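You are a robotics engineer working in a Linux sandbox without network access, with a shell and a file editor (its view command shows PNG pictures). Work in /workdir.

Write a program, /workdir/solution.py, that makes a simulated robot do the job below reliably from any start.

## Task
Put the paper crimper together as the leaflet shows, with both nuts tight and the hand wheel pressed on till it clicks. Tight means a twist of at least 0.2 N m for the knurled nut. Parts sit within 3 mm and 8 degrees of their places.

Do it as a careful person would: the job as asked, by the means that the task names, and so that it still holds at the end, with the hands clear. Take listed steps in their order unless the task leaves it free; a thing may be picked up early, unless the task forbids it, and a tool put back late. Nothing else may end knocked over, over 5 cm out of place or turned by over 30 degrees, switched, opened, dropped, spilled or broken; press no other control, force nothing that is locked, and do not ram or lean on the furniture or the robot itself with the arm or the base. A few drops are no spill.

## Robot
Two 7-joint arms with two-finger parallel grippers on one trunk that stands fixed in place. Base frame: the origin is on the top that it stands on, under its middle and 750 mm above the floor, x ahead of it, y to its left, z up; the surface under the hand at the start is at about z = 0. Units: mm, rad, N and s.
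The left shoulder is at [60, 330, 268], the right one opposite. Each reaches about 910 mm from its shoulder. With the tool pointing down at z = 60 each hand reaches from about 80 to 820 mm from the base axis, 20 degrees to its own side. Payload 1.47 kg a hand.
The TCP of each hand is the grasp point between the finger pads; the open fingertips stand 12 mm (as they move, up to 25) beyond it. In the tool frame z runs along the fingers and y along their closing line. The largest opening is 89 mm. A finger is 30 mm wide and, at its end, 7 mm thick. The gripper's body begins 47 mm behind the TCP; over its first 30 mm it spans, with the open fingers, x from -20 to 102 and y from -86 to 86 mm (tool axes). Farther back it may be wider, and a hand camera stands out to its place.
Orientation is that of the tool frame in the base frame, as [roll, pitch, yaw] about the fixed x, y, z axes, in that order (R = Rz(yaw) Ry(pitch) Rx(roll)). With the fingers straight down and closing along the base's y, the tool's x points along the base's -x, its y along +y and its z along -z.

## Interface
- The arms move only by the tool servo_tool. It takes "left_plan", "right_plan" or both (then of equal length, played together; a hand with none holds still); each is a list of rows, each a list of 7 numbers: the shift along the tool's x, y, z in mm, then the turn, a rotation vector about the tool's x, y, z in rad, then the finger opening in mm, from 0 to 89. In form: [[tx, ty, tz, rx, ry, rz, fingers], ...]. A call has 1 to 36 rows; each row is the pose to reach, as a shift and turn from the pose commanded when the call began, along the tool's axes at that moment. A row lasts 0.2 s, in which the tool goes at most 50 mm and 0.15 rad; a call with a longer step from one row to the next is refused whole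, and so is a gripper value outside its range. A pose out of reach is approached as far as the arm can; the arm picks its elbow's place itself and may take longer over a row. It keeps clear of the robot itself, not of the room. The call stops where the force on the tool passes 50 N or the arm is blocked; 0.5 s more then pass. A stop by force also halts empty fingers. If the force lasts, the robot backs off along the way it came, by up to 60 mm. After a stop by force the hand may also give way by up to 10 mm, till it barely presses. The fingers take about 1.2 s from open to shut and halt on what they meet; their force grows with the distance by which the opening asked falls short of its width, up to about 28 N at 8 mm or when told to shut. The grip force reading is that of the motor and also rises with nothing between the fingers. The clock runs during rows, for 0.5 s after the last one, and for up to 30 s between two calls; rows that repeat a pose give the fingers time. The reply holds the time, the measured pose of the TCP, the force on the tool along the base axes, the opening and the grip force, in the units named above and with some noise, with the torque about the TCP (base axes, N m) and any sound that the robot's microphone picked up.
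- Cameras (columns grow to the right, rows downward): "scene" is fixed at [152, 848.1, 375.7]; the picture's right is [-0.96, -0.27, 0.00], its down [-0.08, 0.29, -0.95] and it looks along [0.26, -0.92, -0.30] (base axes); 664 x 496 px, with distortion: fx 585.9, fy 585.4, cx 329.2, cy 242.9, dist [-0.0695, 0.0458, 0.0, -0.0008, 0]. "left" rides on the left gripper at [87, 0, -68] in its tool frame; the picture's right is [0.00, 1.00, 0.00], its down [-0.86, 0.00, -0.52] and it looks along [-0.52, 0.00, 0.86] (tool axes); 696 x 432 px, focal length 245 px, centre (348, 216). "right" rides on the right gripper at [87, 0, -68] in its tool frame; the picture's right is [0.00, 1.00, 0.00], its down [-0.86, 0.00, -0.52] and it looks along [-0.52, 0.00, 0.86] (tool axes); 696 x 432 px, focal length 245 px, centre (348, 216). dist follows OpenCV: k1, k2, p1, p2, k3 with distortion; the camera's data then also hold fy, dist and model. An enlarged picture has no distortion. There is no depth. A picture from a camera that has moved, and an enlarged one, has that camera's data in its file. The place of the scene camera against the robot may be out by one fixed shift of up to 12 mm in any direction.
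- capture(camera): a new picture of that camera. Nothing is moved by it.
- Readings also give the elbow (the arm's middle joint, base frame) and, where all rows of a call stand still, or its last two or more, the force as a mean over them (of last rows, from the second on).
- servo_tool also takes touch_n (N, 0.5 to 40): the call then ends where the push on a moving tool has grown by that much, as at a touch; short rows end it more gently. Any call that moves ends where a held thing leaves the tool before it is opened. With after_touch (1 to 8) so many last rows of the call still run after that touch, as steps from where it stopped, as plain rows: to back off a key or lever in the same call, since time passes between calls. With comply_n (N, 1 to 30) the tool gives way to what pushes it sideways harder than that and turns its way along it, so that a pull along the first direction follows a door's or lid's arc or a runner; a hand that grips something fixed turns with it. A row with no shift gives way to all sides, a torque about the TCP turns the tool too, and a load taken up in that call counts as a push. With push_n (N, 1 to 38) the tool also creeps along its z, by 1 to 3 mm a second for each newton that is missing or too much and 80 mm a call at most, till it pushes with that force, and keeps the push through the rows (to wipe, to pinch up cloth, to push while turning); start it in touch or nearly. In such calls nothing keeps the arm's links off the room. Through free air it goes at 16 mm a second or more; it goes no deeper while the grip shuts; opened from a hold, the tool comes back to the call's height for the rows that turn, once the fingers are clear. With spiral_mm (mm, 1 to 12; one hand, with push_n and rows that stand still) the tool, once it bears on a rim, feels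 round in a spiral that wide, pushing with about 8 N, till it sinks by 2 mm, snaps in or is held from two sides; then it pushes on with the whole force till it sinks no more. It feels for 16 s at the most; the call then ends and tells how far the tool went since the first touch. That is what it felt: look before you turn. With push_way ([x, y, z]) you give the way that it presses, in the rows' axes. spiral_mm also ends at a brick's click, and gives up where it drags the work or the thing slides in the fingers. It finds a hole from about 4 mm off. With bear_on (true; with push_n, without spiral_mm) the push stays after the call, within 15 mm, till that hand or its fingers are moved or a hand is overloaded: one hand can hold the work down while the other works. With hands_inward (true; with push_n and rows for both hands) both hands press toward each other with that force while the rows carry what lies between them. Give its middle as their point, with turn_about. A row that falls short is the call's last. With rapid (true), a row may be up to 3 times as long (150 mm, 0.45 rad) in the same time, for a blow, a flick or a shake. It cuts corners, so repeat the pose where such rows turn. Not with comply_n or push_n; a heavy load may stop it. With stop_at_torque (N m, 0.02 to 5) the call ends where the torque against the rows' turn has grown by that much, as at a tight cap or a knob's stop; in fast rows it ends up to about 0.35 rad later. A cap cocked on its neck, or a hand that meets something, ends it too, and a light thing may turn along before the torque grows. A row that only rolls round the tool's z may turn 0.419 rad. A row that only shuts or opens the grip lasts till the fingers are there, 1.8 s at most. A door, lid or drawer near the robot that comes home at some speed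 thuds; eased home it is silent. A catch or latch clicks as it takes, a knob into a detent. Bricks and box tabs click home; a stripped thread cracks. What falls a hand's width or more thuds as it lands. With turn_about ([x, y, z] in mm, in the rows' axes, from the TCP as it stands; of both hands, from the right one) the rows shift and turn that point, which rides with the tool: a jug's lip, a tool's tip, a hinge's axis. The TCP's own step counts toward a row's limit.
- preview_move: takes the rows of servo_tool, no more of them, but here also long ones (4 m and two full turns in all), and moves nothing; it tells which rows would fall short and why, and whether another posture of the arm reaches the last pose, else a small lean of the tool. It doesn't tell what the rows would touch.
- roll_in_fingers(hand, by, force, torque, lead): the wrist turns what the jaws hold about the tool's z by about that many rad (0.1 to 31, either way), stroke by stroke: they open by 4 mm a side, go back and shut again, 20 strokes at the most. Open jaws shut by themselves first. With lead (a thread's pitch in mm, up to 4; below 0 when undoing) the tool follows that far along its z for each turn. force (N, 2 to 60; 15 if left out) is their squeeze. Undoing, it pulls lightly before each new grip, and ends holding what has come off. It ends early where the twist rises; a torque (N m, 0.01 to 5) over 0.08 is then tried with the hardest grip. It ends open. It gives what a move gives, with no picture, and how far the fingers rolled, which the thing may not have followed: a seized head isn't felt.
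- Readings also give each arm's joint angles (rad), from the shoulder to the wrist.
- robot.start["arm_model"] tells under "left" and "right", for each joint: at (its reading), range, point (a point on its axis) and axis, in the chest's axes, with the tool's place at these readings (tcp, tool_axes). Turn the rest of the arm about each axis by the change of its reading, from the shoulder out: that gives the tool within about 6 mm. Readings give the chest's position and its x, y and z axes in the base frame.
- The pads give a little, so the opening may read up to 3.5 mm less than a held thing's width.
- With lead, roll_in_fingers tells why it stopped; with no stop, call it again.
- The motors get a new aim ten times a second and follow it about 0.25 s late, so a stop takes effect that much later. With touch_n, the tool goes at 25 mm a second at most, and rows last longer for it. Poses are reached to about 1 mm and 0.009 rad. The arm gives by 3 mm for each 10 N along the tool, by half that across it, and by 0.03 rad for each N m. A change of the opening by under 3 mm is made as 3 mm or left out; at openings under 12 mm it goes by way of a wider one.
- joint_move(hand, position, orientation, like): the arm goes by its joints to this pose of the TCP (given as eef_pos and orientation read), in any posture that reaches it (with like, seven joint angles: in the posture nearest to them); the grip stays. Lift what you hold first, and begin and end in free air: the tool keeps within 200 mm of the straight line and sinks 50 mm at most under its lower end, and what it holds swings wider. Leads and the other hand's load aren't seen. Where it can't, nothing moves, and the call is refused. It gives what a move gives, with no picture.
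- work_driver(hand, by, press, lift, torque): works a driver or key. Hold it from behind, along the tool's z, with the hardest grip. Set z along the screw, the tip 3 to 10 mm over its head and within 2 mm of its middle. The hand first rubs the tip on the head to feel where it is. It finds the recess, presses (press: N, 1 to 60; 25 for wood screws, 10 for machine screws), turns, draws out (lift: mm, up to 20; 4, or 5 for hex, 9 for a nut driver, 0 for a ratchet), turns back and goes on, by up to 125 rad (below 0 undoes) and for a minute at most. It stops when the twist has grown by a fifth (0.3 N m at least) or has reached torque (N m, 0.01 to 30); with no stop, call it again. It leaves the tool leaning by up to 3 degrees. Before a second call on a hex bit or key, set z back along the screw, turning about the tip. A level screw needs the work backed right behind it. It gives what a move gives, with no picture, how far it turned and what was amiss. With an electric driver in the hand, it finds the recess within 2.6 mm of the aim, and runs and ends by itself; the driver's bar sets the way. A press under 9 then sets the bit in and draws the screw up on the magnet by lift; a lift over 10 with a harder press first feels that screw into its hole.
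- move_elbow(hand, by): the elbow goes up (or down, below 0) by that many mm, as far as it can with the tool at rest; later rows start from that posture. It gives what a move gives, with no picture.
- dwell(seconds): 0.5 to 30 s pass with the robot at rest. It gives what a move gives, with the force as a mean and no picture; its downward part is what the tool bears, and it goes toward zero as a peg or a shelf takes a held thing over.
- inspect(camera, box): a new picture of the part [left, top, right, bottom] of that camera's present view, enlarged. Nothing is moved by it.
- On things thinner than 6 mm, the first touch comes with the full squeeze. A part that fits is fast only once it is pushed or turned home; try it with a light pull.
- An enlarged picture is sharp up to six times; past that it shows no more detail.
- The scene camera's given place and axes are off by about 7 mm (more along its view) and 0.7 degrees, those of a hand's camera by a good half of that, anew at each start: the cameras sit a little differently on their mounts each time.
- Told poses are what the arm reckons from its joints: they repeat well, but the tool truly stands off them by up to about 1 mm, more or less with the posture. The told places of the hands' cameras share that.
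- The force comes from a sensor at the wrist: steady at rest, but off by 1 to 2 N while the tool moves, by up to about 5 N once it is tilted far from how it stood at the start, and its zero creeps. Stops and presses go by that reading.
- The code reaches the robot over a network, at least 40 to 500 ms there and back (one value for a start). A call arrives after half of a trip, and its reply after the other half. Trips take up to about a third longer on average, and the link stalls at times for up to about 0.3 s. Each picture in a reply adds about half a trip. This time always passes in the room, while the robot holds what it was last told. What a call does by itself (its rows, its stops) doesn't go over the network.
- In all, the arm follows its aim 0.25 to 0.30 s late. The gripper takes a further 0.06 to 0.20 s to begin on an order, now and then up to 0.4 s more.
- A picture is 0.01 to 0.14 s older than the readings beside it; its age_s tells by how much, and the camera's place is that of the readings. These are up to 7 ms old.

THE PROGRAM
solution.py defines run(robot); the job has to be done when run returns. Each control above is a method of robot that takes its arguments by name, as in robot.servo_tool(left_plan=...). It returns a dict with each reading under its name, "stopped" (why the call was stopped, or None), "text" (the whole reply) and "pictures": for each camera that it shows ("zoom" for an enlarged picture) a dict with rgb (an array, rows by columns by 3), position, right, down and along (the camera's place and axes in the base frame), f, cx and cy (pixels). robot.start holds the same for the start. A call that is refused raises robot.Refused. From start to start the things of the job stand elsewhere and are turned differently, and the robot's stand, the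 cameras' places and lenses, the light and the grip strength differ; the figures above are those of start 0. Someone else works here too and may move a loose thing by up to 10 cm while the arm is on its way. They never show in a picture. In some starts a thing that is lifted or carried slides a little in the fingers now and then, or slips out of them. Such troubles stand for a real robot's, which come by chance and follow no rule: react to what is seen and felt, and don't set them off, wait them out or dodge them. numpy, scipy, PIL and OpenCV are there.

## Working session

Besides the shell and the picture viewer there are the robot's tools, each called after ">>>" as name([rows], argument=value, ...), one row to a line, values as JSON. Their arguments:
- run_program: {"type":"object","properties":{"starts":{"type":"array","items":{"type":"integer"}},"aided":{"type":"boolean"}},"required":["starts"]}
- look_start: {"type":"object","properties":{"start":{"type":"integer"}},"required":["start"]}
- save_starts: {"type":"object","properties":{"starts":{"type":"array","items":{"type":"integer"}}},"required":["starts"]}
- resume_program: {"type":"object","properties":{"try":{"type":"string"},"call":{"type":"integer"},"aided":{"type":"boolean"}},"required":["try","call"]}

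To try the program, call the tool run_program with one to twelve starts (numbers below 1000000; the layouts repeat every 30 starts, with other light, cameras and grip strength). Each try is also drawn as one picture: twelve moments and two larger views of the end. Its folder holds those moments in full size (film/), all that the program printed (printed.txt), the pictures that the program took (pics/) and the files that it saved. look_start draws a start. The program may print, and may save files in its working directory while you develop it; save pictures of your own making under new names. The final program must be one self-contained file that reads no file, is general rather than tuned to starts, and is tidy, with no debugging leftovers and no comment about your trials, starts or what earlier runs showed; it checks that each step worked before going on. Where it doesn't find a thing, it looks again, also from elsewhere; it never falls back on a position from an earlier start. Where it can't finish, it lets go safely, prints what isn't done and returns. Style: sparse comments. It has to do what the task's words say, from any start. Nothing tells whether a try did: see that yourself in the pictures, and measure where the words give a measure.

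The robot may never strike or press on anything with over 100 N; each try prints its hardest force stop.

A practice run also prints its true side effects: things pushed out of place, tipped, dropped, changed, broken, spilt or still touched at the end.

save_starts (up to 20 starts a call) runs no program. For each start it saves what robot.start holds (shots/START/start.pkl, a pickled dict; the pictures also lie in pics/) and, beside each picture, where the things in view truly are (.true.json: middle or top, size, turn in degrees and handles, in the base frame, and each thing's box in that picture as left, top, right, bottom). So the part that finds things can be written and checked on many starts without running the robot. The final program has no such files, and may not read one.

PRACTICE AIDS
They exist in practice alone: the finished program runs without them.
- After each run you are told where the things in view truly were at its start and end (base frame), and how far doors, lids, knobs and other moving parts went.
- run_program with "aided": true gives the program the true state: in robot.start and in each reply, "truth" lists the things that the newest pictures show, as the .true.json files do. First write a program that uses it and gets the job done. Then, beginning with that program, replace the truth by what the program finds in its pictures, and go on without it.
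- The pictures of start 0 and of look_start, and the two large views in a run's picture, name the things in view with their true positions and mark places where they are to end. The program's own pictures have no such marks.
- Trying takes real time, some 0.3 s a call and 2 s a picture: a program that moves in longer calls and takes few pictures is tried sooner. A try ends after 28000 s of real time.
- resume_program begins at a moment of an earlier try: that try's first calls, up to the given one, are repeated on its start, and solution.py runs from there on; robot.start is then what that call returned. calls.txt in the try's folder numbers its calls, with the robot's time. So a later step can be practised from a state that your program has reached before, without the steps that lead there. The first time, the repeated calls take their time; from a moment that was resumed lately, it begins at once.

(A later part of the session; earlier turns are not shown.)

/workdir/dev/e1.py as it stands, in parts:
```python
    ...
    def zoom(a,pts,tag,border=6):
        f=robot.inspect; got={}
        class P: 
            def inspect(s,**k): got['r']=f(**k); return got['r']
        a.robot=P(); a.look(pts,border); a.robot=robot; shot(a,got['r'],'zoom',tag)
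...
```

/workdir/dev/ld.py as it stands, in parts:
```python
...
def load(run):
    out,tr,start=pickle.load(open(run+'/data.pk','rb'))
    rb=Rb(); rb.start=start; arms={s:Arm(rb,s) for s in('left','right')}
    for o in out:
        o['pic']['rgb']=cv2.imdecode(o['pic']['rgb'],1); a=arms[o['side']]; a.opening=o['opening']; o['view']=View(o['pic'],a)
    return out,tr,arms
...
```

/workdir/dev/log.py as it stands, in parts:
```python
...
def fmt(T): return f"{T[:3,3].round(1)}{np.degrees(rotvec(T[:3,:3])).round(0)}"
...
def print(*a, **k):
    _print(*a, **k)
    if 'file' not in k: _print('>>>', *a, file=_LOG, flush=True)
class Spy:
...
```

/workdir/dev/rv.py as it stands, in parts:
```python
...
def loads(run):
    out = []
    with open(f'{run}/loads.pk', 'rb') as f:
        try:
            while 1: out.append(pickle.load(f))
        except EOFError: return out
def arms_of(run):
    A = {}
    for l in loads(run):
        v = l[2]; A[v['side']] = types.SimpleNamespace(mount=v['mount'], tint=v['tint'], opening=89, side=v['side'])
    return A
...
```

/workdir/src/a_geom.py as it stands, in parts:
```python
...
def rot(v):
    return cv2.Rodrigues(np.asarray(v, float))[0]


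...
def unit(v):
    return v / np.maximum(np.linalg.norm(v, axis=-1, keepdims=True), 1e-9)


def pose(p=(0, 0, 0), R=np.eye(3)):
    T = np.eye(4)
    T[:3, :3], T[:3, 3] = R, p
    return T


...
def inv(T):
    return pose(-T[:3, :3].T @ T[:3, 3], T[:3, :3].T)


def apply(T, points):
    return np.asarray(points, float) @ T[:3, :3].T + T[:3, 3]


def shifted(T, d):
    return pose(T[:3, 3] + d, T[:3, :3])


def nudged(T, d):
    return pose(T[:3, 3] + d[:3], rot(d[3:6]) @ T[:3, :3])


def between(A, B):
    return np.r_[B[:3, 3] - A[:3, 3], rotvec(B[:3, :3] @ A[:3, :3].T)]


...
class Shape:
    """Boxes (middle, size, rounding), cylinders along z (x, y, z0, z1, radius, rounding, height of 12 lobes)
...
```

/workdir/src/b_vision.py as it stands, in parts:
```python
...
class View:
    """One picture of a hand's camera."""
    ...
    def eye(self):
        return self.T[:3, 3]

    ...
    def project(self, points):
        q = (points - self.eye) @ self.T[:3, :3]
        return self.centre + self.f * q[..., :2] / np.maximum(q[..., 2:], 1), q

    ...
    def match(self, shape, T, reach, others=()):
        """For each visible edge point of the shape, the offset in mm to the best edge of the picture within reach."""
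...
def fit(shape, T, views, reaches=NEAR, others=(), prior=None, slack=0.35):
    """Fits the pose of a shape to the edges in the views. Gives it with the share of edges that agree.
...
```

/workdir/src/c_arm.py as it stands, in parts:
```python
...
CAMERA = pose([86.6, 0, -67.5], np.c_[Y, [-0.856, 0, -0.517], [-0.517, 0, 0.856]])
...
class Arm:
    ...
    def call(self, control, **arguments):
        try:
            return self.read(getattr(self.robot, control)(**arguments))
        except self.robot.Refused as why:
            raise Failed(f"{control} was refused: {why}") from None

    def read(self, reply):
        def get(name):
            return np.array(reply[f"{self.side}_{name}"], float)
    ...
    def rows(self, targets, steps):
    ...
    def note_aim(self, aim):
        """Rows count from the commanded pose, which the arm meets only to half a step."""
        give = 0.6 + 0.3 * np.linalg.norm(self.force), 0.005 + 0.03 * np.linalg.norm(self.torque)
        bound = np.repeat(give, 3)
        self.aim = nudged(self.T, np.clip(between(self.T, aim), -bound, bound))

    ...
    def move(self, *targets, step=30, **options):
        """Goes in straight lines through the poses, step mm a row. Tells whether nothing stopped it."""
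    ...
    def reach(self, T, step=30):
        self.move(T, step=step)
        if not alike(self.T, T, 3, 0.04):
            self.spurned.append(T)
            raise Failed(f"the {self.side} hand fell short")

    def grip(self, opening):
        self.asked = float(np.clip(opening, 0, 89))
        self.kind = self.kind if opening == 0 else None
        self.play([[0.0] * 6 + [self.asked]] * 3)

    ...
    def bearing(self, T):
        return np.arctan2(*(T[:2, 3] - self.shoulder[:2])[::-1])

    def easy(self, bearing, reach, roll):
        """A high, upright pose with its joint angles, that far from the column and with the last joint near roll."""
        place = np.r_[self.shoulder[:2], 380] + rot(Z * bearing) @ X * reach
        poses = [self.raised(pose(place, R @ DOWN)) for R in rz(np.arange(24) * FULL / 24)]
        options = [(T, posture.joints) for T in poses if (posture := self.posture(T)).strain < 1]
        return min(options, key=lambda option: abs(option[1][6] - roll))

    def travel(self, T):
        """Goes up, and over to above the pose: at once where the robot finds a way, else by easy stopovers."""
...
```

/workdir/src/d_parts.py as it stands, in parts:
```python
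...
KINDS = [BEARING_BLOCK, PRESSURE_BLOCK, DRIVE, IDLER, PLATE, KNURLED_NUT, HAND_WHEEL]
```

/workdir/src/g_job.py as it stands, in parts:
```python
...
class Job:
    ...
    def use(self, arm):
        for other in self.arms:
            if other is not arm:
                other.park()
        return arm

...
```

```bash
cd /workdir; cat > dev/exp_ref.py <<'EOF'


def run(robot):
    job = Job(Spy(robot)); L, Rr = job.arms
    for arm in job.arms: arm.move(shifted(arm.aim, Z * max(5, 340 - arm.aim[2, 3])))
    job.use(L)
    T = pose([232.2, 140.4, 41], rot([0.5746, -2.1629, 0.2858]))
    def jm(T, **k):
        try:
            L.call('joint_move', hand='left', position=T[:3, 3].tolist(), orientation=Rotation.from_matrix(T[:3, :3]).as_euler('xyz').tolist(), **k); L.note_aim(T); print('ok', fmt(T), L.joints.round(2).tolist()); return True
        except Failed as e: print('REF', fmt(T), e); return False
    L.travel(T); L.grip(58); L.reach(shifted(T, Z * 50)); L.reach(T, 5); L.grip(0); print(L.opening)
    U = shifted(T, Z * 241); L.reach(U)
    jm(U, like=L.joints.tolist()); jm(shifted(U, X * 20)); 
    P, q = L.easy(L.bearing(L.T), 370, L.joints[6])
    if not (jm(P, like=q.tolist()) or jm(P)):
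        for k in (0.2, 0.4, 0.6, 0.8, 1):
            Q = nudged(U, between(U, P) * k); print(k, L.move(Q))
            if jm(shifted(Q, X * 10), like=L.joints.tolist()): break
    L.move(U); L.reach(shifted(T, Z * 2)); L.grip(58); L.reach(U)
EOF
dev/mk dev/exp_ref.py
```

```text
(no output)
```

>>> run_program(starts=[71])

```text
start 71: the program ran to its end; ended at 33 s after 16 calls; force stops 0; side effects: none; picture: runs/032_start71/film.png
truly, at the start (base frame, mm): crimper frame middle [299.0, -5.0, 70.0], turned -121.0 degrees; bearing block middle [200.0, -331.0, 22.0], turned -152.0 degrees; pressure block middle [377.0, -268.0, 18.0], turned -122.0 degrees; bearing block middle [388.0, -382.0, 10.0], turned -139.0 degrees; pressure block middle [362.0, -330.0, 22.0], turned 66.0 degrees; drive roller middle [199.0, 304.0, 23.0], turned -177.0 degrees; top roller middle [288.0, 320.0, 23.0], turned -177.0 degrees; bridge plate middle [209.0, -209.0, 23.0], turned 150.0 degrees; knurled nut middle [244.0, -341.0, 19.0], turned -97.0 degrees; knurled nut middle [308.0, -298.0, 19.0], turned -167.0 degrees; hand wheel middle [226.0, 135.0, 22.0], turned 104.0 degrees; wide three-petal cone middle [432.0, 96.0, 18.0], its own corners [[397.0, 130.0, 16.0], [405.0, 57.0, 9.0], [423.0, 57.0, 30.0], [458.0, 102.0, 3.0]], 49% lying open; narrow three-petal cone middle [429.0, 14.0, 27.0], its own corners [[403.0, 43.0, 2.0], [417.0, -24.0, 2.0], [454.0, -14.0, 2.0], [460.0, 41.0, 1.0]], 67% lying open; flattened three-petal cone middle [509.0, 186.0, 12.0], its own corners [[501.0, 207.0, 1.0], [474.0, 158.0, 0.0], [560.0, 142.0, 5.0], [505.0, 208.0, 3.0]], 62% lying open; wide two-petal cone middle [496.0, -36.0, 11.0], its own corners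 [[466.0, -28.0, 23.0], [486.0, -63.0, 1.0], [497.0, -70.0, 15.0], [514.0, -21.0, 4.0]], 47% lying open; glue nozzle middle [480.0, -345.0, 169.0], turned to 120.0 degrees (shut 0.0, open 120.0)
truly, at the end (base frame, mm): crimper frame middle [299.0, -5.0, 70.0], turned -121.0 degrees; bearing block middle [200.0, -331.0, 22.0], turned -152.0 degrees; pressure block middle [377.0, -268.0, 18.0], turned -122.0 degrees; bearing block middle [388.0, -382.0, 10.0], turned -139.0 degrees; pressure block middle [362.0, -330.0, 22.0], turned 66.0 degrees; drive roller middle [199.0, 304.0, 23.0], turned -177.0 degrees; top roller middle [288.0, 320.0, 23.0], turned -177.0 degrees; bridge plate middle [209.0, -209.0, 23.0], turned 150.0 degrees; knurled nut middle [244.0, -341.0, 19.0], turned -97.0 degrees; knurled nut middle [308.0, -298.0, 19.0], turned -167.0 degrees; hand wheel middle [225.0, 137.0, 22.0], turned 104.0 degrees; rose bouquet middle [427.0, -811.0, 145.0], turned -90.0 degrees; parts board middle [244.0, 282.0, 10.0], turned -87.0 degrees; bird house ornament middle [509.0, -607.0, 138.0], turned -144.0 degrees; sixty second key middle [207.0, -589.0, 99.0], slid to -0.0 (shut 0.0, open 2.0); wide three-petal cone middle [432.0, 96.0, 18.0], its own corners [[397.0, 130.0, 16.0], [405.0, 57.0, 9.0], [423.0, 57.0, 30.0], [458.0, 102.0, 3.0]], 49% lying open
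truly, parts that move: glue nozzle turns from 0 (shut) to 120 (open) degrees: 120 at the start, 120 to 120 on the way, 120 at the end; sixty second key slides from 0 (shut) to 2 (open) mm: -0 at the start, -0 to -0 on the way, -0 at the end; thirty second key slides from 0 (shut) to 2 (open) mm: -0 at the start, -0 to -0 on the way, -0 at the end
44.5
ok [232.2 140.4 282. ][  33. -124.   16.] [0.23, -0.33, 0.0, 2.37, 0.6, 1.82, -2.46]
ok [252.2 140.4 282. ][  33. -124.   16.] [0.22, -0.26, -0.0, 2.3, 0.59, 1.82, -2.47]
ok [323.1  69.9 380. ][  0. 180.   0.] [0.64, -0.35, 0.11, 1.96, 0.04, 1.54, -2.4]
```

```bash
cd /workdir; ls runs/032_start71/film; sed -n '595,640p' runs/030_start71/calls.txt | tr '\n' ';' | cut -c1-900; python -c "
import cv2,numpy as np,glob
fs=sorted(glob.glob('runs/032_start71/film/*'))
ims=[cv2.imread(p) for p in (fs[5],fs[7],'runs/030_start71/film/09_1102s.png','runs/030_start71/film/10_1361s.png')]
cv2.imwrite('tmp_a.png',np.vstack([np.hstack(ims[:2]),np.hstack(ims[2:])]))"
```

```text
00_0s.png
01_6s.png
02_6s.png
03_12s.png
04_12s.png
05_20s.png
06_20s.png
07_26s.png
08_26s.png
09_33s.png
10_33s.png
11_33s.png
595 1172.3 s servo_tool;596 1176.8 s joint_move;597 1177.0 s capture;598 1177.3 s inspect;599 1179.1 s joint_move;600 1179.3 s capture;601 1179.7 s inspect;602 1182.8 s joint_move;603 1183.1 s capture;604 1183.4 s inspect;605 1193.2 s joint_move;606 1194.9 s servo_tool;607 1197.3 s servo_tool;608 1197.5 s inspect;609 1201.2 s servo_tool;610 1202.4 s servo_tool;611 1204.3 s servo_tool;612 1207.5 s servo_tool;613 1211.9 s servo_tool;614 1215.2 s servo_tool;615 1217.0 s servo_tool;616 1219.7 s servo_tool;617 1221.4 s servo_tool;618 1226.0 s joint_move;619 1226.2 s capture;620 1226.6 s inspect;621 1228.3 s joint_move;622 1228.5 s capture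;623 1228.9 s inspect;624 1232.0 s joint_move;625 1232.3 s capture;626 1232.6 s inspect;627 1242.1 s joint_move;628 1243.8 s servo_tool;629 1246.2 s servo_tool;630 1246.4 s inspect;631 1250.1 s servo_tool;632 1251.2 s servo_tool;633 1253.2 s servo_tool;634 12
```

View /workdir/tmp_a.png

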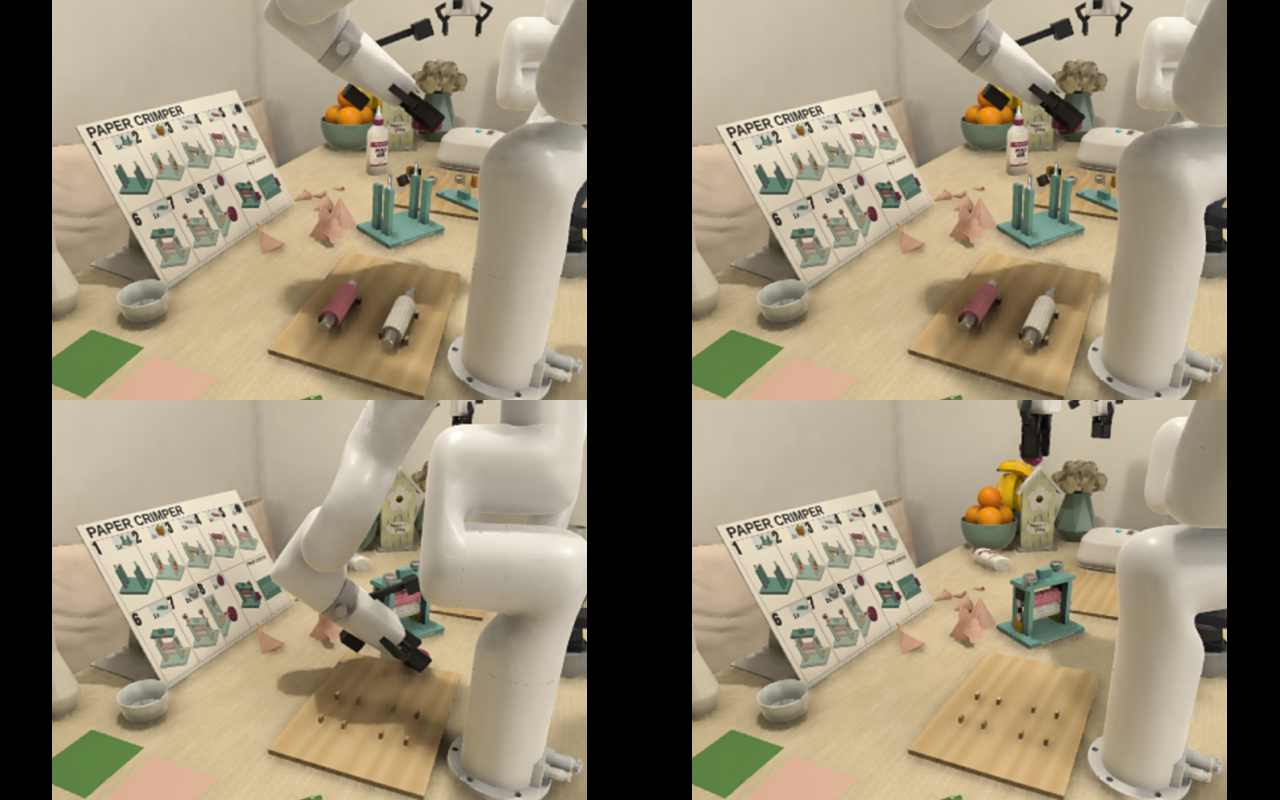

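```bash
cd /workdir; F='grep -v -E "  (load|frame) 0|^#[0-9]+ [0-9]+s (insert|set_down|tighten)$"'; eval $F runs/030_start73/log.txt | cut -c1-160 | sed -n '121,200p' | grep -v "as was asked"; echo == 80; grep -A32 -m1 "locate drive" runs/030_start80/log.txt | cut -c1-160; grep -E "nut did not" -B6 runs/030_start{63,77}/log.txt | cut -c18-260
```

```text
#668 1228s   release [  0.6  -0.4 111.7][-0. -0. -0.] F [ 0.6  0.5 -5.4] lean 1
#674 1237s SEATED bridge plate ov 0.97 0.75 [-0.8  0.1 -0.2][-0.1 -0.1 -0.5]
#684 1254s locate nut [ 204. -328.] -> [ 206.5 -325.5   18.7][ -0.  -0. 116.] up [-0. -0.  1.] 0.62 3
#684 1254s plan right c1.8 w26 g13 37>38 seat
#692 1276s picked ov 0.47 0.60 op 25.9 held [ 0.2  0.  -0.1] F [-0.5  0.9 -1.5]
#702 1293s   release [ 51.2  16.9 139.5][  0.  -0. -45.] F [-1.   1.1 -1.3] lean 38
#743 1394s     ! servo_tool {'stopped': 'in row 12 (r the commanded pose is'} [162.5 -25.2 153.2] F [-0.2  0.7 -0.2] op 26.4
#746 1411s     ! roll_in_fingers {'stopped': 'the twist at the wrist rose to the torque asked for', 'fingers rolled': 0.349, 'strokes': 2} [162.6 -24.9 153. ] F
#746 1411s   release None F [-0.4  0.4 -0.3] lean 0
#752 1418s SEATED nut ov 0.43 0.67 [ 0.2 -0.3  0.1][ 0.2  0.3 -0. ]
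#761 1430s locate nut [ 292. -356.] -> [ 293.6 -352.4   18.7][-0. -0. 90.] up [-0. -0.  1.] 0.65 3
#761 1430s plan right c1.3 w26 g13 15>15 seat
#769 1452s picked ov 0.63 0.64 op 25.9 held [-0.2  0.  -0.4] F [-0.5  0.4 -1.2]
#778 1466s   release [-50.4 -17.5 139. ][  0.   0. -75.] F [ 0.   0.7 -1.1] lean 16
#819 1564s     ! servo_tool {'stopped': 'in row 6 (rithe commanded pose is '} [267.6 -15.  152.5] F [ 0.1 -3.6  1.2] op 26.4
#822 1583s     ! roll_in_fingers {'stopped': 'the twist at the wrist rose to the torque asked for', 'fingers rolled': 0.454, 'strokes': 2} [267.2 -13.5 152.5] F
#822 1583s   release None F [-0.3  0.4 -0.4] lean 0
#828 1592s SEATED nut ov 0.7 0.62 [ 0.2 -0.2  1. ][ 0.3 -0.   0. ]
#838 1608s locate hand wheel [198. 172.] -> [198.  168.9  24.4][-0.  0. 10.] up [-0. -0.  1.] 0.49 3
#838 1608s plan left c2.4 w45 g13 60>33 seat
#846 1634s picked ov 0.95 0.77 op 44.5 held [-0.1  0.   0.4] F [ 0.5  1.9 -0.1]
#847 1637s     ! joint_move {'stopped': 'stopped (left hand): the held thing left the tool; the commanded pose is now the measured ', 'heard': 'thud', 'stopped 
#848 1639s insert FAILED it slipped out of the fingers 
>>> hand wheel: it slipped out of the fingers
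#892 1723s survey [214.4 -20.    0.3][  0.   0. 167.] [array([-2.4,  2.3,  5.7]), array([ 3.7,  1.5, -2.5])] {'bea': [], 'pre': [], 'dri': [[492, -368], [162, -
#901 1733s NOT SEATED hand wheel ov 0.95 0.12 [ 0.1 -0.1  0.2][ 0.  -1.2  0.1]
>>> hand wheel: it is not seen on its seat
#945 1814s survey [214.4 -20.1   0.3][  0.  -0. 167.] [array([-2.4,  2.3,  5.7]), array([ 3.7,  1.5, -2.5])] {'bea': [], 'pre': [], 'dri': [[492, -368], [508, -
#989 1896s survey [214.4 -20.    0.1][  0.  -0. 167.] [array([-2.4,  2.3,  5.7]), array([ 3.7,  1.5, -2.5])] {'bea': [], 'pre': [], 'dri': [[494, -368], [508, -
>>> Stopped: no hand wheel lies where it can be taken. Not fitted: hand wheel
#990 1902s real 3085 cpu 159
== 80
#120 191s locate drive roller [202. 328.] -> [203.9 327.   22.6][ 71.  68. -71.] up [-1.  0. -0.] 0.66 3
#120 191s locate top roller [294. 328.] -> [294.4 323.8  21.7][ 71.  68. -71.] up [-1.  0. -0.] 0.41 3
#120 191s plan left c2.4 w29 g13 20>0 seat
#128 212s picked ov 0.88 0.46 op 28.9 held [-0.2  0.   0. ] F [ 0.2  0.  -1.3]
#128 212s insert
#130 217s   load 0.53 [0.4 0.  3.8][-0.  -2.5 -0.1]
#131 217s   frame 0.61 [ 0.4  2.1 -0.1][ 0.4 -0.2  0.6]
#134 221s   load 0.57 [ 0.   0.2 -0.1][-0.1  0.1 -0. ]
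#135 221s   frame 0.68 [-0.5 -0.7  0.2][ 0.1 -0.  -0. ]
#137 229s   release [ 0.2 -1.2 51.1][15. 89. 15.] F [ 2.2 -0.8  4.5] lean 3
#142 237s   frame 0.60 [ 0.7  0.1 -0.3][-0.1 -0.1  0.1]
#145 240s   frame 0.58 [-0.1  0.2 -0.2][ 0.2  0.1 -0.1]
#146 240s SEATED drive roller ov 0.87 0.50 [0.7 0.8 0. ][ 0.  -0.8  1.1]
#155 249s locate top roller [294. 328.] -> [293.9 323.   22.7][ 71.  68. -71.] up [-1.  0. -0.] 0.61 3
#155 249s plan left c1.0 w29 g13 10>0 seat
#163 268s picked ov 0.73 0.54 op 28.9 held [-0.3  0.   0.6] F [ 0.2  0.1 -1.1]
#163 268s insert
#165 273s   load 0.65 [ 1.9 -0.2 -2. ][ 0.1  0.6 -0.3]
#166 273s   frame 0.60 [-0.   0.3  0.3][-0.1 -0.  -0. ]
#169 278s   load 0.67 [-0.2  0.   0.1][-0.1  0.1 -0.1]
#170 278s   frame 0.59 [-0.5 -0.7  0.1][ 0. -0. -0.]
#172 284s     ! servo_tool {'stopped': 'in row 19 (luch as was asked; the '} [218.5 -27.  102.4] F [0.7 0.1 1.1] op 28.9
#174 285s   load 0.70 [0.1 0.  0.5][-0.  -0.7  0. ]
#175 285s   frame 0.59 [-0.3 -0.6  0.4][-0.1  0.1  0. ]
#177 289s     ! servo_tool {'stopped': 'in row 8 (lech as was asked; the c'} [218.2 -27.9 102.7] F [ 0.  -0.2  0.7] op 28.9
#180 294s     ! servo_tool {'stopped': 'in row 8 (lech as was asked; the c'} [218.3 -27.1 102.1] F [ 0.1 -0.4  0.5] op 28.9
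#183 298s     ! servo_tool {'stopped': 'in row 8 (lech as was asked; the c'} [217.1 -29.3 102.3] F [-0.2 -0.2  1. ] op 28.9
#186 303s     ! servo_tool {'stopped': 'in row 8 (lech as was asked; the c'} [217.4 -28.3 102.1] F [ 1.6 -2.4 -0.1] op 28.9
#189 307s     ! servo_tool {'stopped': 'in row 8 (lech as was asked; the c'} [218.  -29.7 102.4] F [-0.7 -0.4  1. ] op 28.9
#192 311s     ! servo_tool {'stopped': 'in row 8 (lech as was asked; the c'} [218.1 -27.3 102.5] F [ 2.9 -1.8 -0.3] op 28.9
#195 316s     ! servo_tool {'stopped': 'in row 8 (lech as was asked; the c'} [217.1 -29.5 102.1] F [-0.3 -0.2  0.6] op 28.9
#198 320s     ! servo_tool {'stopped': 'in row 8 (lech as was asked; the c'} [217.8 -28.2 102.3] F [-0.3 -0.3  1. ] op 28.9
#201 325s     ! servo_tool {'stopped': 'in row 8 (lech as was asked; the c'} [216.8 -29.3 102.6] F [ 2.6 -1.7 -0.7] op 28.9
log.txt-#421 838s   release [-49.8 -17.1 139.3][-0. -0. 45.] F [ 0.3 -1.2 -0.5] lean 0
log.txt-#424 844s tighten
log.txt-#428 850s   frame 0.55 [ 0.1  0.  -0.1][ 0.  -0.1  0. ]
log.txt-#462 936s     ! servo_tool {'stopped': 'in row 6 (rithe commanded pose is '} [307.8 -32.6 153.3] F [ 1.1 -4.   1.1] op 26.0
log.txt-#465 986s     ! roll_in_fingers {'fingers rolled': 7.994, 'strokes': 6} [307.4 -31.7 152.6] F [ 0.2 -1.3  0.3] op 39.5
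log.txt-#465 986s   release None F [ 0.2 -1.3  0.3] lean 0
log.txt:#468 992s tighten FAILED the nut did not come tight 
log.txt:>>> nut: the nut did not come tight

log.txt-#398 705s   release [-50.  -17.3 139.3][ -0.  -0. 105.] F [ 0.8 -0.3 -0.2] lean 15
log.txt-#401 711s tighten
log.txt-#405 717s   frame 0.68 [ 1.9 -0.3  0.7][-0.   0.2 -0.5]
log.txt-#439 800s     ! servo_tool {'stopped': 'in row 10 (r the commanded pose is'} [257.6 -56.2 153.4] F [ 1.8  0.2 -0.1] op 26.0
log.txt-#442 856s     ! roll_in_fingers {'fingers rolled': 7.994, 'strokes': 7} [256.9 -56.1 151.1] F [ 0.8  0.2 -0.2] op 40.3
log.txt-#442 856s   release None F [ 0.8  0.2 -0.2] lean 0
log.txt:#445 862s tighten FAILED the nut did not come tight 
log.txt:>>> nut: the nut did not come tight
```

```bash
cd /workdir; grep -A7 "nut did not come tight$" runs/030_start{63,77}/log.txt | cut -c18-230 | grep -v "^.*>>>"; python -c "
import cv2,numpy as np,glob
r='runs/030_start80/'
fs=[r+f for f in ('v0128_pick.jpg','v0130_load.jpg','v0134_load.jpg','v0146_seated.jpg')]
print(sorted(glob.glob(r+'v01[2-4]*')))
ims=[cv2.imread(p) for p in fs]
cv2.imwrite('tmp_a.png',np.vstack([np.hstack(ims[:2]),np.hstack(ims[2:])]))"
```

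```text
log.txt-#468 992s tighten
log.txt-#472 998s   frame 0.58 [-0.1  0.2 -0. ][ 0.  -0.  -0.1]
log.txt-#478 1010s     ! servo_tool {'stopped': 'in row 2 (rithe commanded pose is '} [307.  -32.2 153.1] F [-0.7 -1.7  1. ] op 26.0
log.txt-#481 1050s     ! roll_in_fingers {'stopped': 'the twist at the wrist rose to the torque asked for', 'fingers rolled': 3.91, 'strokes': 5} [307.7 -32.2 151.6] F [ 0.4 -1.4  0.2] op 40.1
log.txt-#481 1050s   release None F [ 0.4 -1.4  0.2] lean 0
log.txt-#486 1058s   frame 0.70 [-0.  -0.8 -0.1][-0.2  0.3 -0.1]
log.txt-#487 1058s SEATED nut ov 0.73 0.70 [-0.1 -0.  -0.3][-0.2 -0.1  0. ]

log.txt-#445 862s tighten
log.txt-#449 868s   frame 0.71 [-0.1 -0.1  0.3][ 0.1 -0.   0. ]
log.txt-#455 879s     ! servo_tool {'stopped': 'in row 3 (rithe commanded pose is '} [257.3 -56.2 152.7] F [-0.5  1.9 -0.2] op 26.3
log.txt-#458 911s     ! roll_in_fingers {'stopped': 'the twist at the wrist rose to the torque asked for', 'fingers rolled': 4.206, 'strokes': 4} [257.4 -56.7 152.5] F [ 0.6  0.1 -0.2] op 40.3
log.txt-#458 911s   release None F [ 0.6  0.1 -0.2] lean 0
log.txt-#463 919s   frame 0.56 [-1.7  0.2 -1.6][-0.1 -0.   0.2]
log.txt-#464 919s SEATED nut ov 0.67 0.68 [-0.1 -0.1 -0.3][ 0.  -0.2  0. ]
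['runs/030_start80/v0120_locate.jpg', 'runs/030_start80/v0128_pick.jpg', 'runs/030_start80/v0130_load.jpg', 'runs/030_start80/v0131_frame.jpg', 'runs/030_start80/v0134_load.jpg', 'runs/030_start80/v0135_frame.jpg', 'runs/030_start80/v0142_frame.jpg', 'runs/030_start80/v0145_frame.jpg', 'runs/030_start80/v0146_seated.jpg']
```

View /workdir/tmp_a.png

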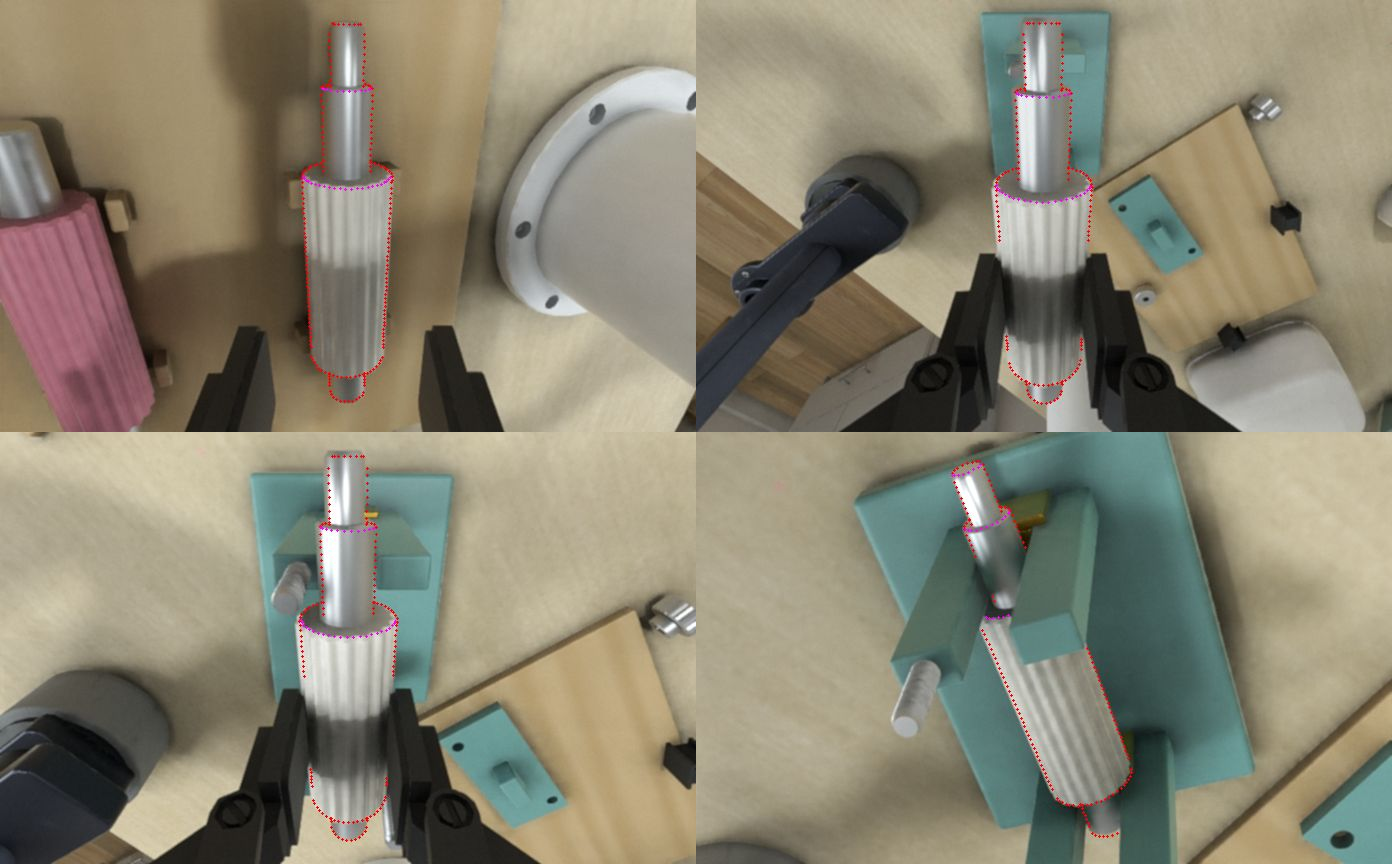

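```bash
cd /workdir; cat > dev/t10.py <<'EOF'
exec(open('/workdir/dev/rv.py').read())
small=[]
for run in sorted(glob.glob('runs/030_*')):
    lastO=None
    for n,name,v,before,after,F,built,origin in loads(run):
        tool=v['told']@inv(CAMERA); g1=-tool[2,:3]
        first = lastO is None or not np.allclose(lastO,origin); lastO=origin
        if first: g0=-(origin@inv(before))[2,:3]
        d=between(before,after); 
        if np.hypot(d[0],d[2])>2.4 or abs(d[4])>0.03:
            print(run[-2:],n,name[:8].ljust(8),'F' if first else ' ',d[[0,2]],'rot',round(np.degrees(d[4]),1),' dir',round(np.degrees(np.arctan2(d[0],d[2]))),'g pick',round(np.degrees(np.arctan2(g0[0],g0[2]))),'now',round(np.degrees(np.arctan2(g1[0],g1[2]))))
        elif first: small.append((name,run[-2:],d[0],d[1],d[2],np.degrees(d[4])))
for k in KINDS:
    a=np.array([s[2:] for s in small if s[0]==k.name]); print(k.name,len(a),a.mean(0),a.std(0), 'ray', np.round([(a[:,[0,2]]@[-.79,.61]).mean(),(a[:,[0,2]]@[-.79,.61]).std()],2),'cross',np.round([(a[:,[0,2]]@[.61,.79]).mean(),(a[:,[0,2]]@[.61,.79]).std()],2))
EOF
python dev/t10.py
```

```text
60 162 top roll F [ 1.3 -2. ] rot 0.7  dir 147 g pick 0 now 0
60 558 hand whe F [-2.   2.3] rot -0.4  dir -41 g pick -60 now 30
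60 564 hand whe   [3.5 3.5] rot -2.8  dir 44 g pick -60 now 30
60 599 hand whe F [-1.4  3.1] rot -0.7  dir -25 g pick -60 now 30
61 203 drive ro F [ 2. -2.] rot 0.4  dir 134 g pick 0 now 0
61 235 top roll F [ 2.6 -2.9] rot 0.7  dir 138 g pick 0 now 0
63 195 pressure F [ 0.6 -3.6] rot 2.2  dir 170 g pick 37 now 37
63 306 bridge p F [1.9 2.7] rot 0.2  dir 35 g pick 30 now 30
64 178 drive ro F [ 1.1 -2.7] rot 0.8  dir 158 g pick 0 now 0
65 161 drive ro   [-1.7  1.7] rot -1.2  dir -45 g pick -15 now -15
66 333 bridge p F [-2.1  4.8] rot -1.0  dir -24 g pick -22 now -22
66 614 bridge p F [-2.3  5.4] rot -1.1  dir -23 g pick -23 now -22
71 395 nut      F [ 0.9 -2.9] rot 0.1  dir 163 g pick 23 now 22
73 65 bearing  F [-2.7  3. ] rot 0.1  dir -42 g pick 37 now 38
73 69 bearing    [2.9 0.1] rot 0.2  dir 87 g pick 37 now 38
73 505 pressure F [-1.2  3. ] rot 7.6  dir -22 g pick -45 now 45
73 531 pressure F [-1.6  0.8] rot -4.9  dir -64 g pick -45 now 45
73 559 pressure   [ 3.2 -0.2] rot 6.8  dir 93 g pick -52 now 38
77 130 drive ro F [-0.7 -2.4] rot 1.0  dir -164 g pick 0 now 0
77 162 top roll F [ 2.1 -1.9] rot 0.7  dir 132 g pick 0 now 0
77 195 pressure F [-0.2 -0.7] rot 2.5  dir -164 g pick 38 now 38
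77 287 bridge p   [2.2 4.6] rot -0.1  dir 26 g pick 23 now 23
78 172 bearing  F [0.5 2.7] rot 0.6  dir 10 g pick 30 now -60
78 833 nut      F [ 1.3 -2. ] rot -0.6  dir 147 g pick 7 now 59
80 130 drive ro F [0.4 3.8] rot -2.5  dir 5 g pick 0 now 1
80 165 top roll F [ 1.9 -2. ] rot 0.6  dir 137 g pick 0 now 0
80 242 top roll F [ 2.8 -2.9] rot 0.7  dir 136 g pick 0 now 0
80 319 top roll F [ 2.2 -2.3] rot 0.4  dir 137 g pick 0 now 0
80 399 top roll   [-0.5  2.3] rot -2.5  dir -11 g pick 0 now 0
80 472 top roll F [ 2.9 -2.4] rot 0.7  dir 129 g pick 0 now 0
80 481 top roll   [-0.9  2.5] rot -2.1  dir -21 g pick 0 now 1
80 549 top roll F [ 2.4 -2.2] rot 0.7  dir 133 g pick 0 now 0
bearing block 35 [-0.1 -0.2 -0.7  0.1] [0.6 0.3 0.9 0.4] ray [-0.3  0.8] cross [-0.6  0.6]
pressure block 25 [ 0.1 -0.2 -0.4  0.3] [0.5 0.4 0.8 0.3] ray [-0.3  0.8] cross [-0.2  0.5]
drive roller 8 [ 0.5 -0.1 -0.7  0.2] [0.6 0.3 1.1 0.4] ray [-0.8  0.7] cross [-0.2  1.1]
top roller 12 [ 0.8 -0.2 -1.6  0.5] [0.7 0.2 0.4 0.3] ray [-1.6  0.6] cross [-0.7  0.6]
bridge plate 25 [ 0.2 -0.2 -0.1  0. ] [0.4 0.3 0.7 0.1] ray [-0.2  0.4] cross [-0.   0.7]
nut 20 [ 0.3 -0.1 -0.9  0.1] [0.6 0.4 0.8 0.5] ray [-0.8  0.8] cross [-0.5  0.5]
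hand wheel 9 [ 0.4 -0.3  0.   0.1] [0.8 0.1 1.2 0.5] ray [-0.3  1. ] cross [0.2 1. ]
```

```bash
cd /workdir; for r in runs/030_*; do echo -n "${r: -2}: "; grep -E "tighten$|roll_in|! servo.*commanded pose is '|IDLER|SEATED top|SEATED bridge" $r/log.txt | sed -E "s/^#([0-9]+) .*tighten$/T\1/; s/^#([0-9]+).*servo_tool.*in row ([0-9]+).*\[ *[-0-9.]+ +[-0-9.]+ +([0-9.]+) *\] F.*/s\1r\2z\3/; s/.*fingers rolled': ([0-9.]+).* ([0-9.]+) *\] F.*/roll\1z\2/; s/.*SEATED (top|bri).*ov [0-9.]+ [0-9.]+ \[ *[-0-9.]+ +[-0-9.]+ +([-0-9.]+) *\].*/\1\2/" | tr '\n' ' '; echo; done
```

```text
60: top-0.9 bri0.3 T391 roll0.367z152.9 T491 s529r5z153.2 roll0.192z153. 
61: top-1. bri0.8 T374 roll4.259z151.3 T450 s488r5z153. roll0.349z152.4 
63: top0.4 bri0.4 T348 s386r4z153.3 roll4.206z151.8 T424 s462r6z153.3 roll7.994z152.6 T468 s478r2z153.1 roll3.91z151.6 
64: top-0.6 bri-0.1 T350 s388r5z153.3 roll0.192z152.9 T426 s464r4z152.9 roll2.67z152.4 
65: top-0.9 
66: top-1.1 
70: top-0.5 bri0.4 T349 s387r5z153.6 roll0.454z152.9 T425 roll1.553z152.9 
71: top-0.4 bri-0.6 T405 s443r8z153. roll7.208z152.4 T481 s519r5z152.7 roll0.017z152.6 
73: top0.4 bri-0.2 T705 roll0.349z153. T781 s819r6z152.5 roll0.454z152.5 
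77: top0.7 bri0.1 T325 s363r5z152.8 roll0.349z152.3 T401 roll7.994z151.1 T445 s455r3z152.7 roll4.206z152.5 
78: top0.5 bri0.2 T464 roll5.445z151.8 
80: 
```

```bash
cd /workdir; grep -rh -o -E "stopped in row [0-9]+ \([a-z]+ hand\).{0,420}" runs/*/printed.txt 2>/dev/null | sed -E 's/[-0-9.]+/N/g' | cut -c1-420 | sort | uniq -c | sort -rn | head -8; grep -h "as was asked" runs/030_*/log.txt | sed -E 's/.*in row ([0-9]+).*(\[[^]]*\]) F (\[[^]]*\]).*/\1 \2 \3/' | awk 'NR%6==0' | head -20
```

```text
      2 stopped in row N (left hand): the force on the tool passed its limit at N N (the readings are from after the stop); the commanded pose is now the measured one [] {}
      1 stopped in row N (right hand): the torque grew by the amount asked; the commanded pose is now the measured one N [ N  N N  ] [N  N N]
      1 stopped in row N (right hand): the force on the tool passed its limit at N N (the readings are from after the stop); the commanded pose is now the measured one
      1 stopped in row N (right hand): the force on the tool changed by as much as was asked; the commanded pose now lies on the row's line, as far along as the tool got [N N N] [N N N] [N  N  N]
      1 stopped in row N (right hand): the force on the tool changed by as much as was asked; the commanded pose now lies on the row's line, as far along as the tool got [N N N] [N N  N] [N  N   N  ]
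      1 stopped in row N (right hand): the force on the tool changed by as much as was asked; the commanded pose now lies on the row's line, as far along as the tool got [N N N] [N  N N] [N N  N]
      1 stopped in row N (right hand): the force on the tool changed by as much as was asked; the commanded pose now lies on the row's line, as far along as the tool got [N N N] [N  N  N] [ N  N N]
      1 stopped in row N (right hand): the force on the tool changed by as much as was asked; the commanded pose now lies on the row's line, as far along as the tool got [N N  N] [N N  N] [N   N N  ]
9 [219.7 270.3  58.7] [ 1.4 -0.4  0.2]
12 [ 242.3 -202.7   57. ] [ 0.   0.9 -3.9]
6 [261.4 -27.9 175.1] [-0.3  0.  -2.8]
3 [ 401.4 -385.2   77.5] [-0.3  0.  -0.1]
7 [171.2  10.5 147. ] [ 0.7 -1.  -0.1]
7 [172.2   9.9 146.9] [ 1.  -0.7 -0.1]
7 [171.8   8.8 145. ] [ 0.6 -0.7 -0.1]
8 [170.5   7.1 142.7] [ 0.7 -1.1 -1.2]
6 [169.6   8.5 148.2] [ 1.  -0.5 -0.4]
7 [218.2 -20.2 176.3] [ 0.6  0.4 -3.2]
9 [187.2 -70.3  58.9] [-0.9  0.3  0.3]
20 [241.9 -22.7  95.1] [-0.8  0.1  0.7]
13 [ 295.7 -114.9   34. ] [-0.2 -0.6 -0.4]
8 [218.  -29.7 102.4] [-0.7 -0.4  1. ]
8 [216.8 -29.  102.1] [ 0.4 -0.9  0.8]
8 [221.6 -23.  100.5] [-0.4 -0.3  0.9]
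7 [222.1 -23.3 100.7] [-0.3 -0.1  0.5]
12 [297.2 328.5  42.7] [ 0.1 -0.2  0.4]
8 [218.3 -28.9 101. ] [-0.7  0.1  0.6]
8 [217.6 -29.7 100.7] [-0.2 -0.3  0.6]
```

```bash
cd /workdir; cat >> dev/rv.py <<'EOF'
def unpack(v):
    arm = types.SimpleNamespace(mount=v['mount'], tint=v['tint'], opening=v['opening'], side=v['side'])
    T = v['told']
    return View(dict(rgb=cv2.imdecode(v['rgb'], 1), position=T[:3, 3], right=T[:3, 0], down=T[:3, 1], along=T[:3, 2], f=v['f'], cx=v['centre'][0] + .5, cy=v['centre'][1] + .5), arm)
def draw(v, shape, T, others=(), col=(0, 0, 255), im=None):
    im = v.rgb[:, :, ::-1].copy() if im is None else im
    M = v.match(shape, T, 1, others)
    if M is not None:
        for p in v.project(M[0])[0]: cv2.circle(im, tuple(int(round(x)) for x in p), 1, col, -1)
    return im
KIND = {k.name: k for k in KINDS}
EOF
cat > dev/t11.py <<'EOF'
exec(open('/workdir/dev/rv.py').read())
L=loads('runs/030_start80'); ims=[]
for n,name,v,before,after,F,built,origin in L:
    if n in (130,395,399):
        V=unpack(v); k=KIND[name]
        im=draw(V,k.shape,V.tool@before,col=(255,0,0)); im=draw(V,k.shape,V.tool@after,im=im)
        ims.append(cv2.resize(im[:,248:448],None,fx=2,fy=2)); print(n,before[:3,3],after[:3,3])
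cv2.imwrite('tmp_a.png',np.hstack(ims))
EOF
python dev/t11.py
```

```text
130 [-0.2 -0.  21.9] [ 0.1  0.  25.7]
395 [ 0.1 -0.  19.9] [ 1.9 -0.2 18.4]
399 [ 1.9 -0.2 18.4] [ 1.5 -0.5 20.7]
```

View /workdir/tmp_a.png

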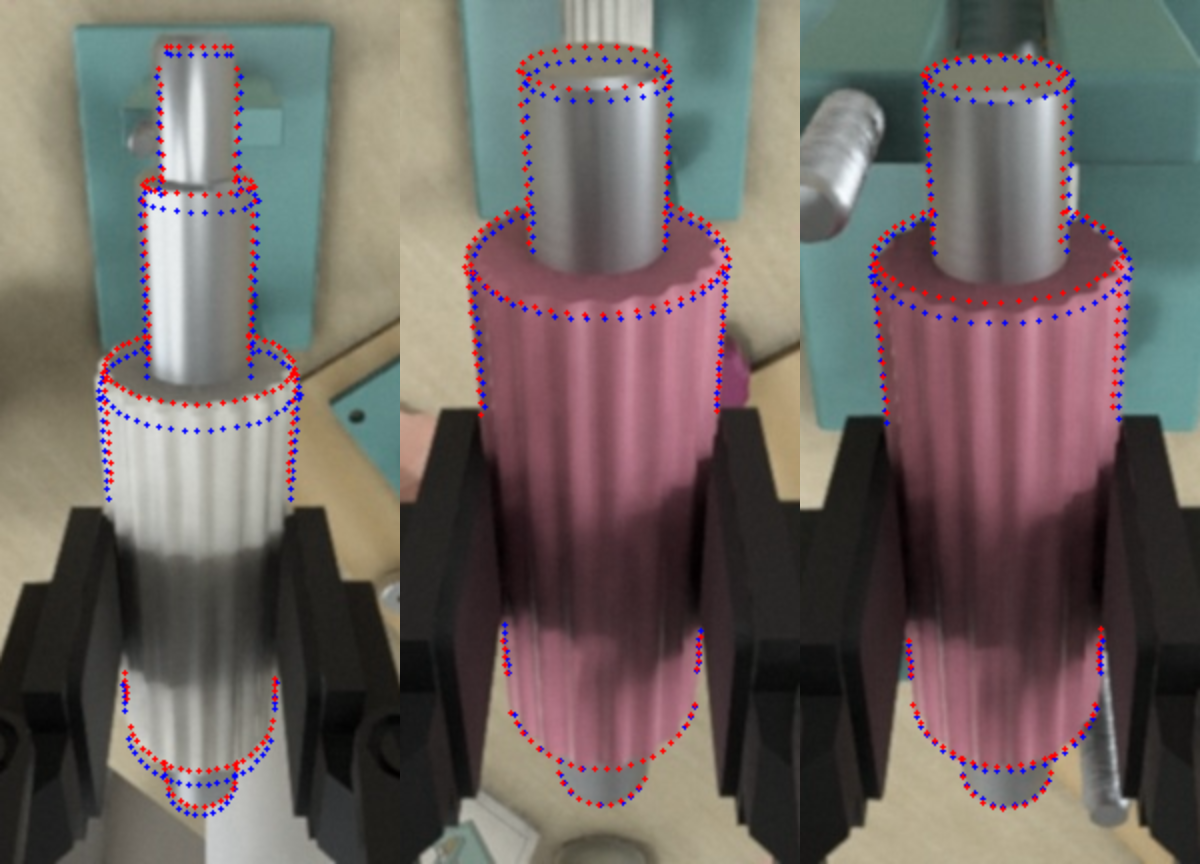

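```bash
cd /workdir; python - <<'EOF'
import json,glob
j=json.load(open(glob.glob('shots/0/pics/*left.true.json')[0]))
for t in (j if isinstance(j,list) else j['things']):
    if 'roller' in str(t.get('name','')): print(t)
EOF
cat > dev/t12.py <<'EOF'
exec(open('/workdir/dev/rv.py').read())
import re,sys
def zooms(run,A,p,zmin=240):
    V=[]
    for f in sorted(glob.glob(f'{run}/pics/*zoom.json')):
        j=json.load(open(f)); e=np.array(j['position'])
        if e[2]<zmin: continue
        ray=np.c_[j['right'],j['down'],j['along']]@unit(np.array([(348-j['cx'])/j['f'],(216-j['cy'])/j['f'],1]))
        if np.linalg.norm(np.cross(p-e,ray))<14 and j['f']>400:
            j['rgb']=cv2.imread(f[:-4]+'png')[:,:,::-1].copy(); v=View(j,A['left' if p[1]>0 else 'right']); V.append(v)
    return V[:3]
sets={'drive roller':[], 'top roller':[]}
for run in sorted(glob.glob('runs/030_*')):
    A=arms_of(run); L=loads(run)
    for name in sets:
        l=next(l for l in L if l[1]==name); T=l[7]
        V=zooms(run,A,T[:3,3])
        if len(V)==3: sets[name].append((T,V,None))
        V=unpack(l[2]); sets[name].append((V.tool@l[3],[V],1))
pickle.dump({k:[(T,[dict(rgb=v.rgb,told=v.told,f=v.f,centre=v.centre,arm=v.arm) for v in V],h) for T,V,h in s] for k,s in sets.items()},open('dev/rollers.pk','wb'))
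def mk(name,p):
    Lb,Rb,rb,La,Ra,ra,Ls,Lt,Rs,rs=p
    c=[[0,0,-Lb,Lb,Rb,rb],[0,0,-La,-37,Ra,ra],[0,0,37,La if name[0]=='t' else Ls,Ra,ra]]
    if name[0]=='d': c.append([0,0,63,Lt,Rs,rs])
    return Shape(cylinders=c,step=2)
for name,S in sets.items():
    print(name,len(S))
    p=np.array([39,15,1.5,59.5,7.7,.5,65.4,82,5,.8])
    def ev(p):
        sh=mk(name,p); r=[]
        for T,V,h in S:
            T2,s=fit(sh,T,V,(3,2,1.2,.8,.5),(),(T,V[0].tool[:3,:3] if h else np.eye(3),[.4,.4,.4,.003,.003,.003] if h else [2,2,2,.02,.02,.02]),slack=.25); r.append(s)
        return np.mean(r)
    best=ev(p); print(best)
    for rnd,st in enumerate((0.6,0.4,0.2)):
        for i in ([2,0,1,3,4,5]+([6,7,8,9] if name[0]=='d' else [])):
            for sg in (1,-1):
                ok=0
                while 1:
                    q=p.copy(); q[i]+=sg*st*(0.5 if i in(1,4,8) else 1)
                    if q[i]<0.0: break
                    s=ev(q)
                    if s>best: best,p,ok=s,q,1
                    else: break
                if ok: break
        print(round(best,3),p.round(2).tolist(),flush=True)
EOF
time OMP_NUM_THREADS=1 python dev/t12.py
```

```text
{'name': 'drive roller', 'centre': [193.0, 291.0, 23.0], 'size': [29.0, 29.0, 142.0], 'yaw': 178.0, 'tilt': 90, 'foot_top_z': [8.0, 39.0]}
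{'name': 'top roller', 'centre': [283.0, 299.0, 23.0], 'size': [29.0, 29.0, 120.0], 'yaw': 178.0, 'tilt': 90, 'foot_top_z': [8.0, 39.0], 'box': [506, 37, 619, 72]}
drive roller 24
0.4708303137085714
0.478 [39.0, 15.0, 1.5, 60.1, 7.7, 0.5, 66.0, 82.0, 5.0, 1.4]
0.496 [39.0, 15.2, 1.5, 60.1, 7.7, 0.9, 66.0, 82.0, 5.0, 1.4]
0.509 [39.0, 15.2, 1.9, 60.1, 7.8, 1.1, 66.2, 82.2, 5.0, 1.8]
top roller 22
0.4346795709392853
0.501 [39.0, 15.3, 1.5, 60.1, 8.0, 1.1, 65.4, 82.0, 5.0, 0.8]
0.528 [39.0, 15.3, 1.9, 60.1, 7.8, 0.7, 65.4, 82.0, 5.0, 0.8]
0.532 [39.0, 15.3, 2.1, 60.1, 7.9, 0.7, 65.4, 82.0, 5.0, 0.8]
real	0m41.556s
user	0m39.692s
sys	0m0.522s
```

```bash
cd /workdir; cat > dev/t13.py <<'EOF'
exec(open('/workdir/dev/rv.py').read())
S=pickle.load(open('dev/rollers.pk','rb')); rows=[]
def mkv(d):
    T=d['told']; return View(dict(rgb=d['rgb'],position=T[:3,3],right=T[:3,0],down=T[:3,1],along=T[:3,2],f=d['f'],cx=d['centre'][0]+.5,cy=d['centre'][1]+.5),d['arm'])
SH={'top roller':Shape(cylinders=[[0,0,-39,39,15.25,2],[0,0,-60.1,-37,7.9,.8],[0,0,37,60.1,7.9,.8]],step=2),
'drive roller':Shape(cylinders=[[0,0,-39,39,15.25,2],[0,0,-60.1,-37,7.9,.8],[0,0,37,66.1,7.9,.8],[0,0,63,82.1,5,1.6]],step=2)}
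for name in S:
    T,V,h=[s for s in S[name] if not s[2]][3]; V=[mkv(d) for d in V]; T,s=fit(SH[name],T,V,(3,2,1.2,.8,.5)); row=[]
    for v in V:
        big=cv2.resize(v.rgb[:,:,::-1],None,fx=4,fy=4,interpolation=cv2.INTER_CUBIC)
        for p in v.project(v.match(SH[name],T,1)[0])[0]: cv2.circle(big,tuple(int(round(4*x+1.5)) for x in p),1,(0,0,255),-1)
        c=(v.project(apply(T,[0,0,52]))[0]*4).astype(int); row.append(cv2.resize(cv2.copyMakeBorder(big,400,400,400,400,0)[c[1]+100:c[1]+700,c[0]+100:c[0]+700],(440,440)))
    rows.append(np.hstack(row))
cv2.imwrite('tmp_a.png',np.vstack(rows))
EOF
OMP_NUM_THREADS=1 python dev/t13.py
```

```text
(no output)
```

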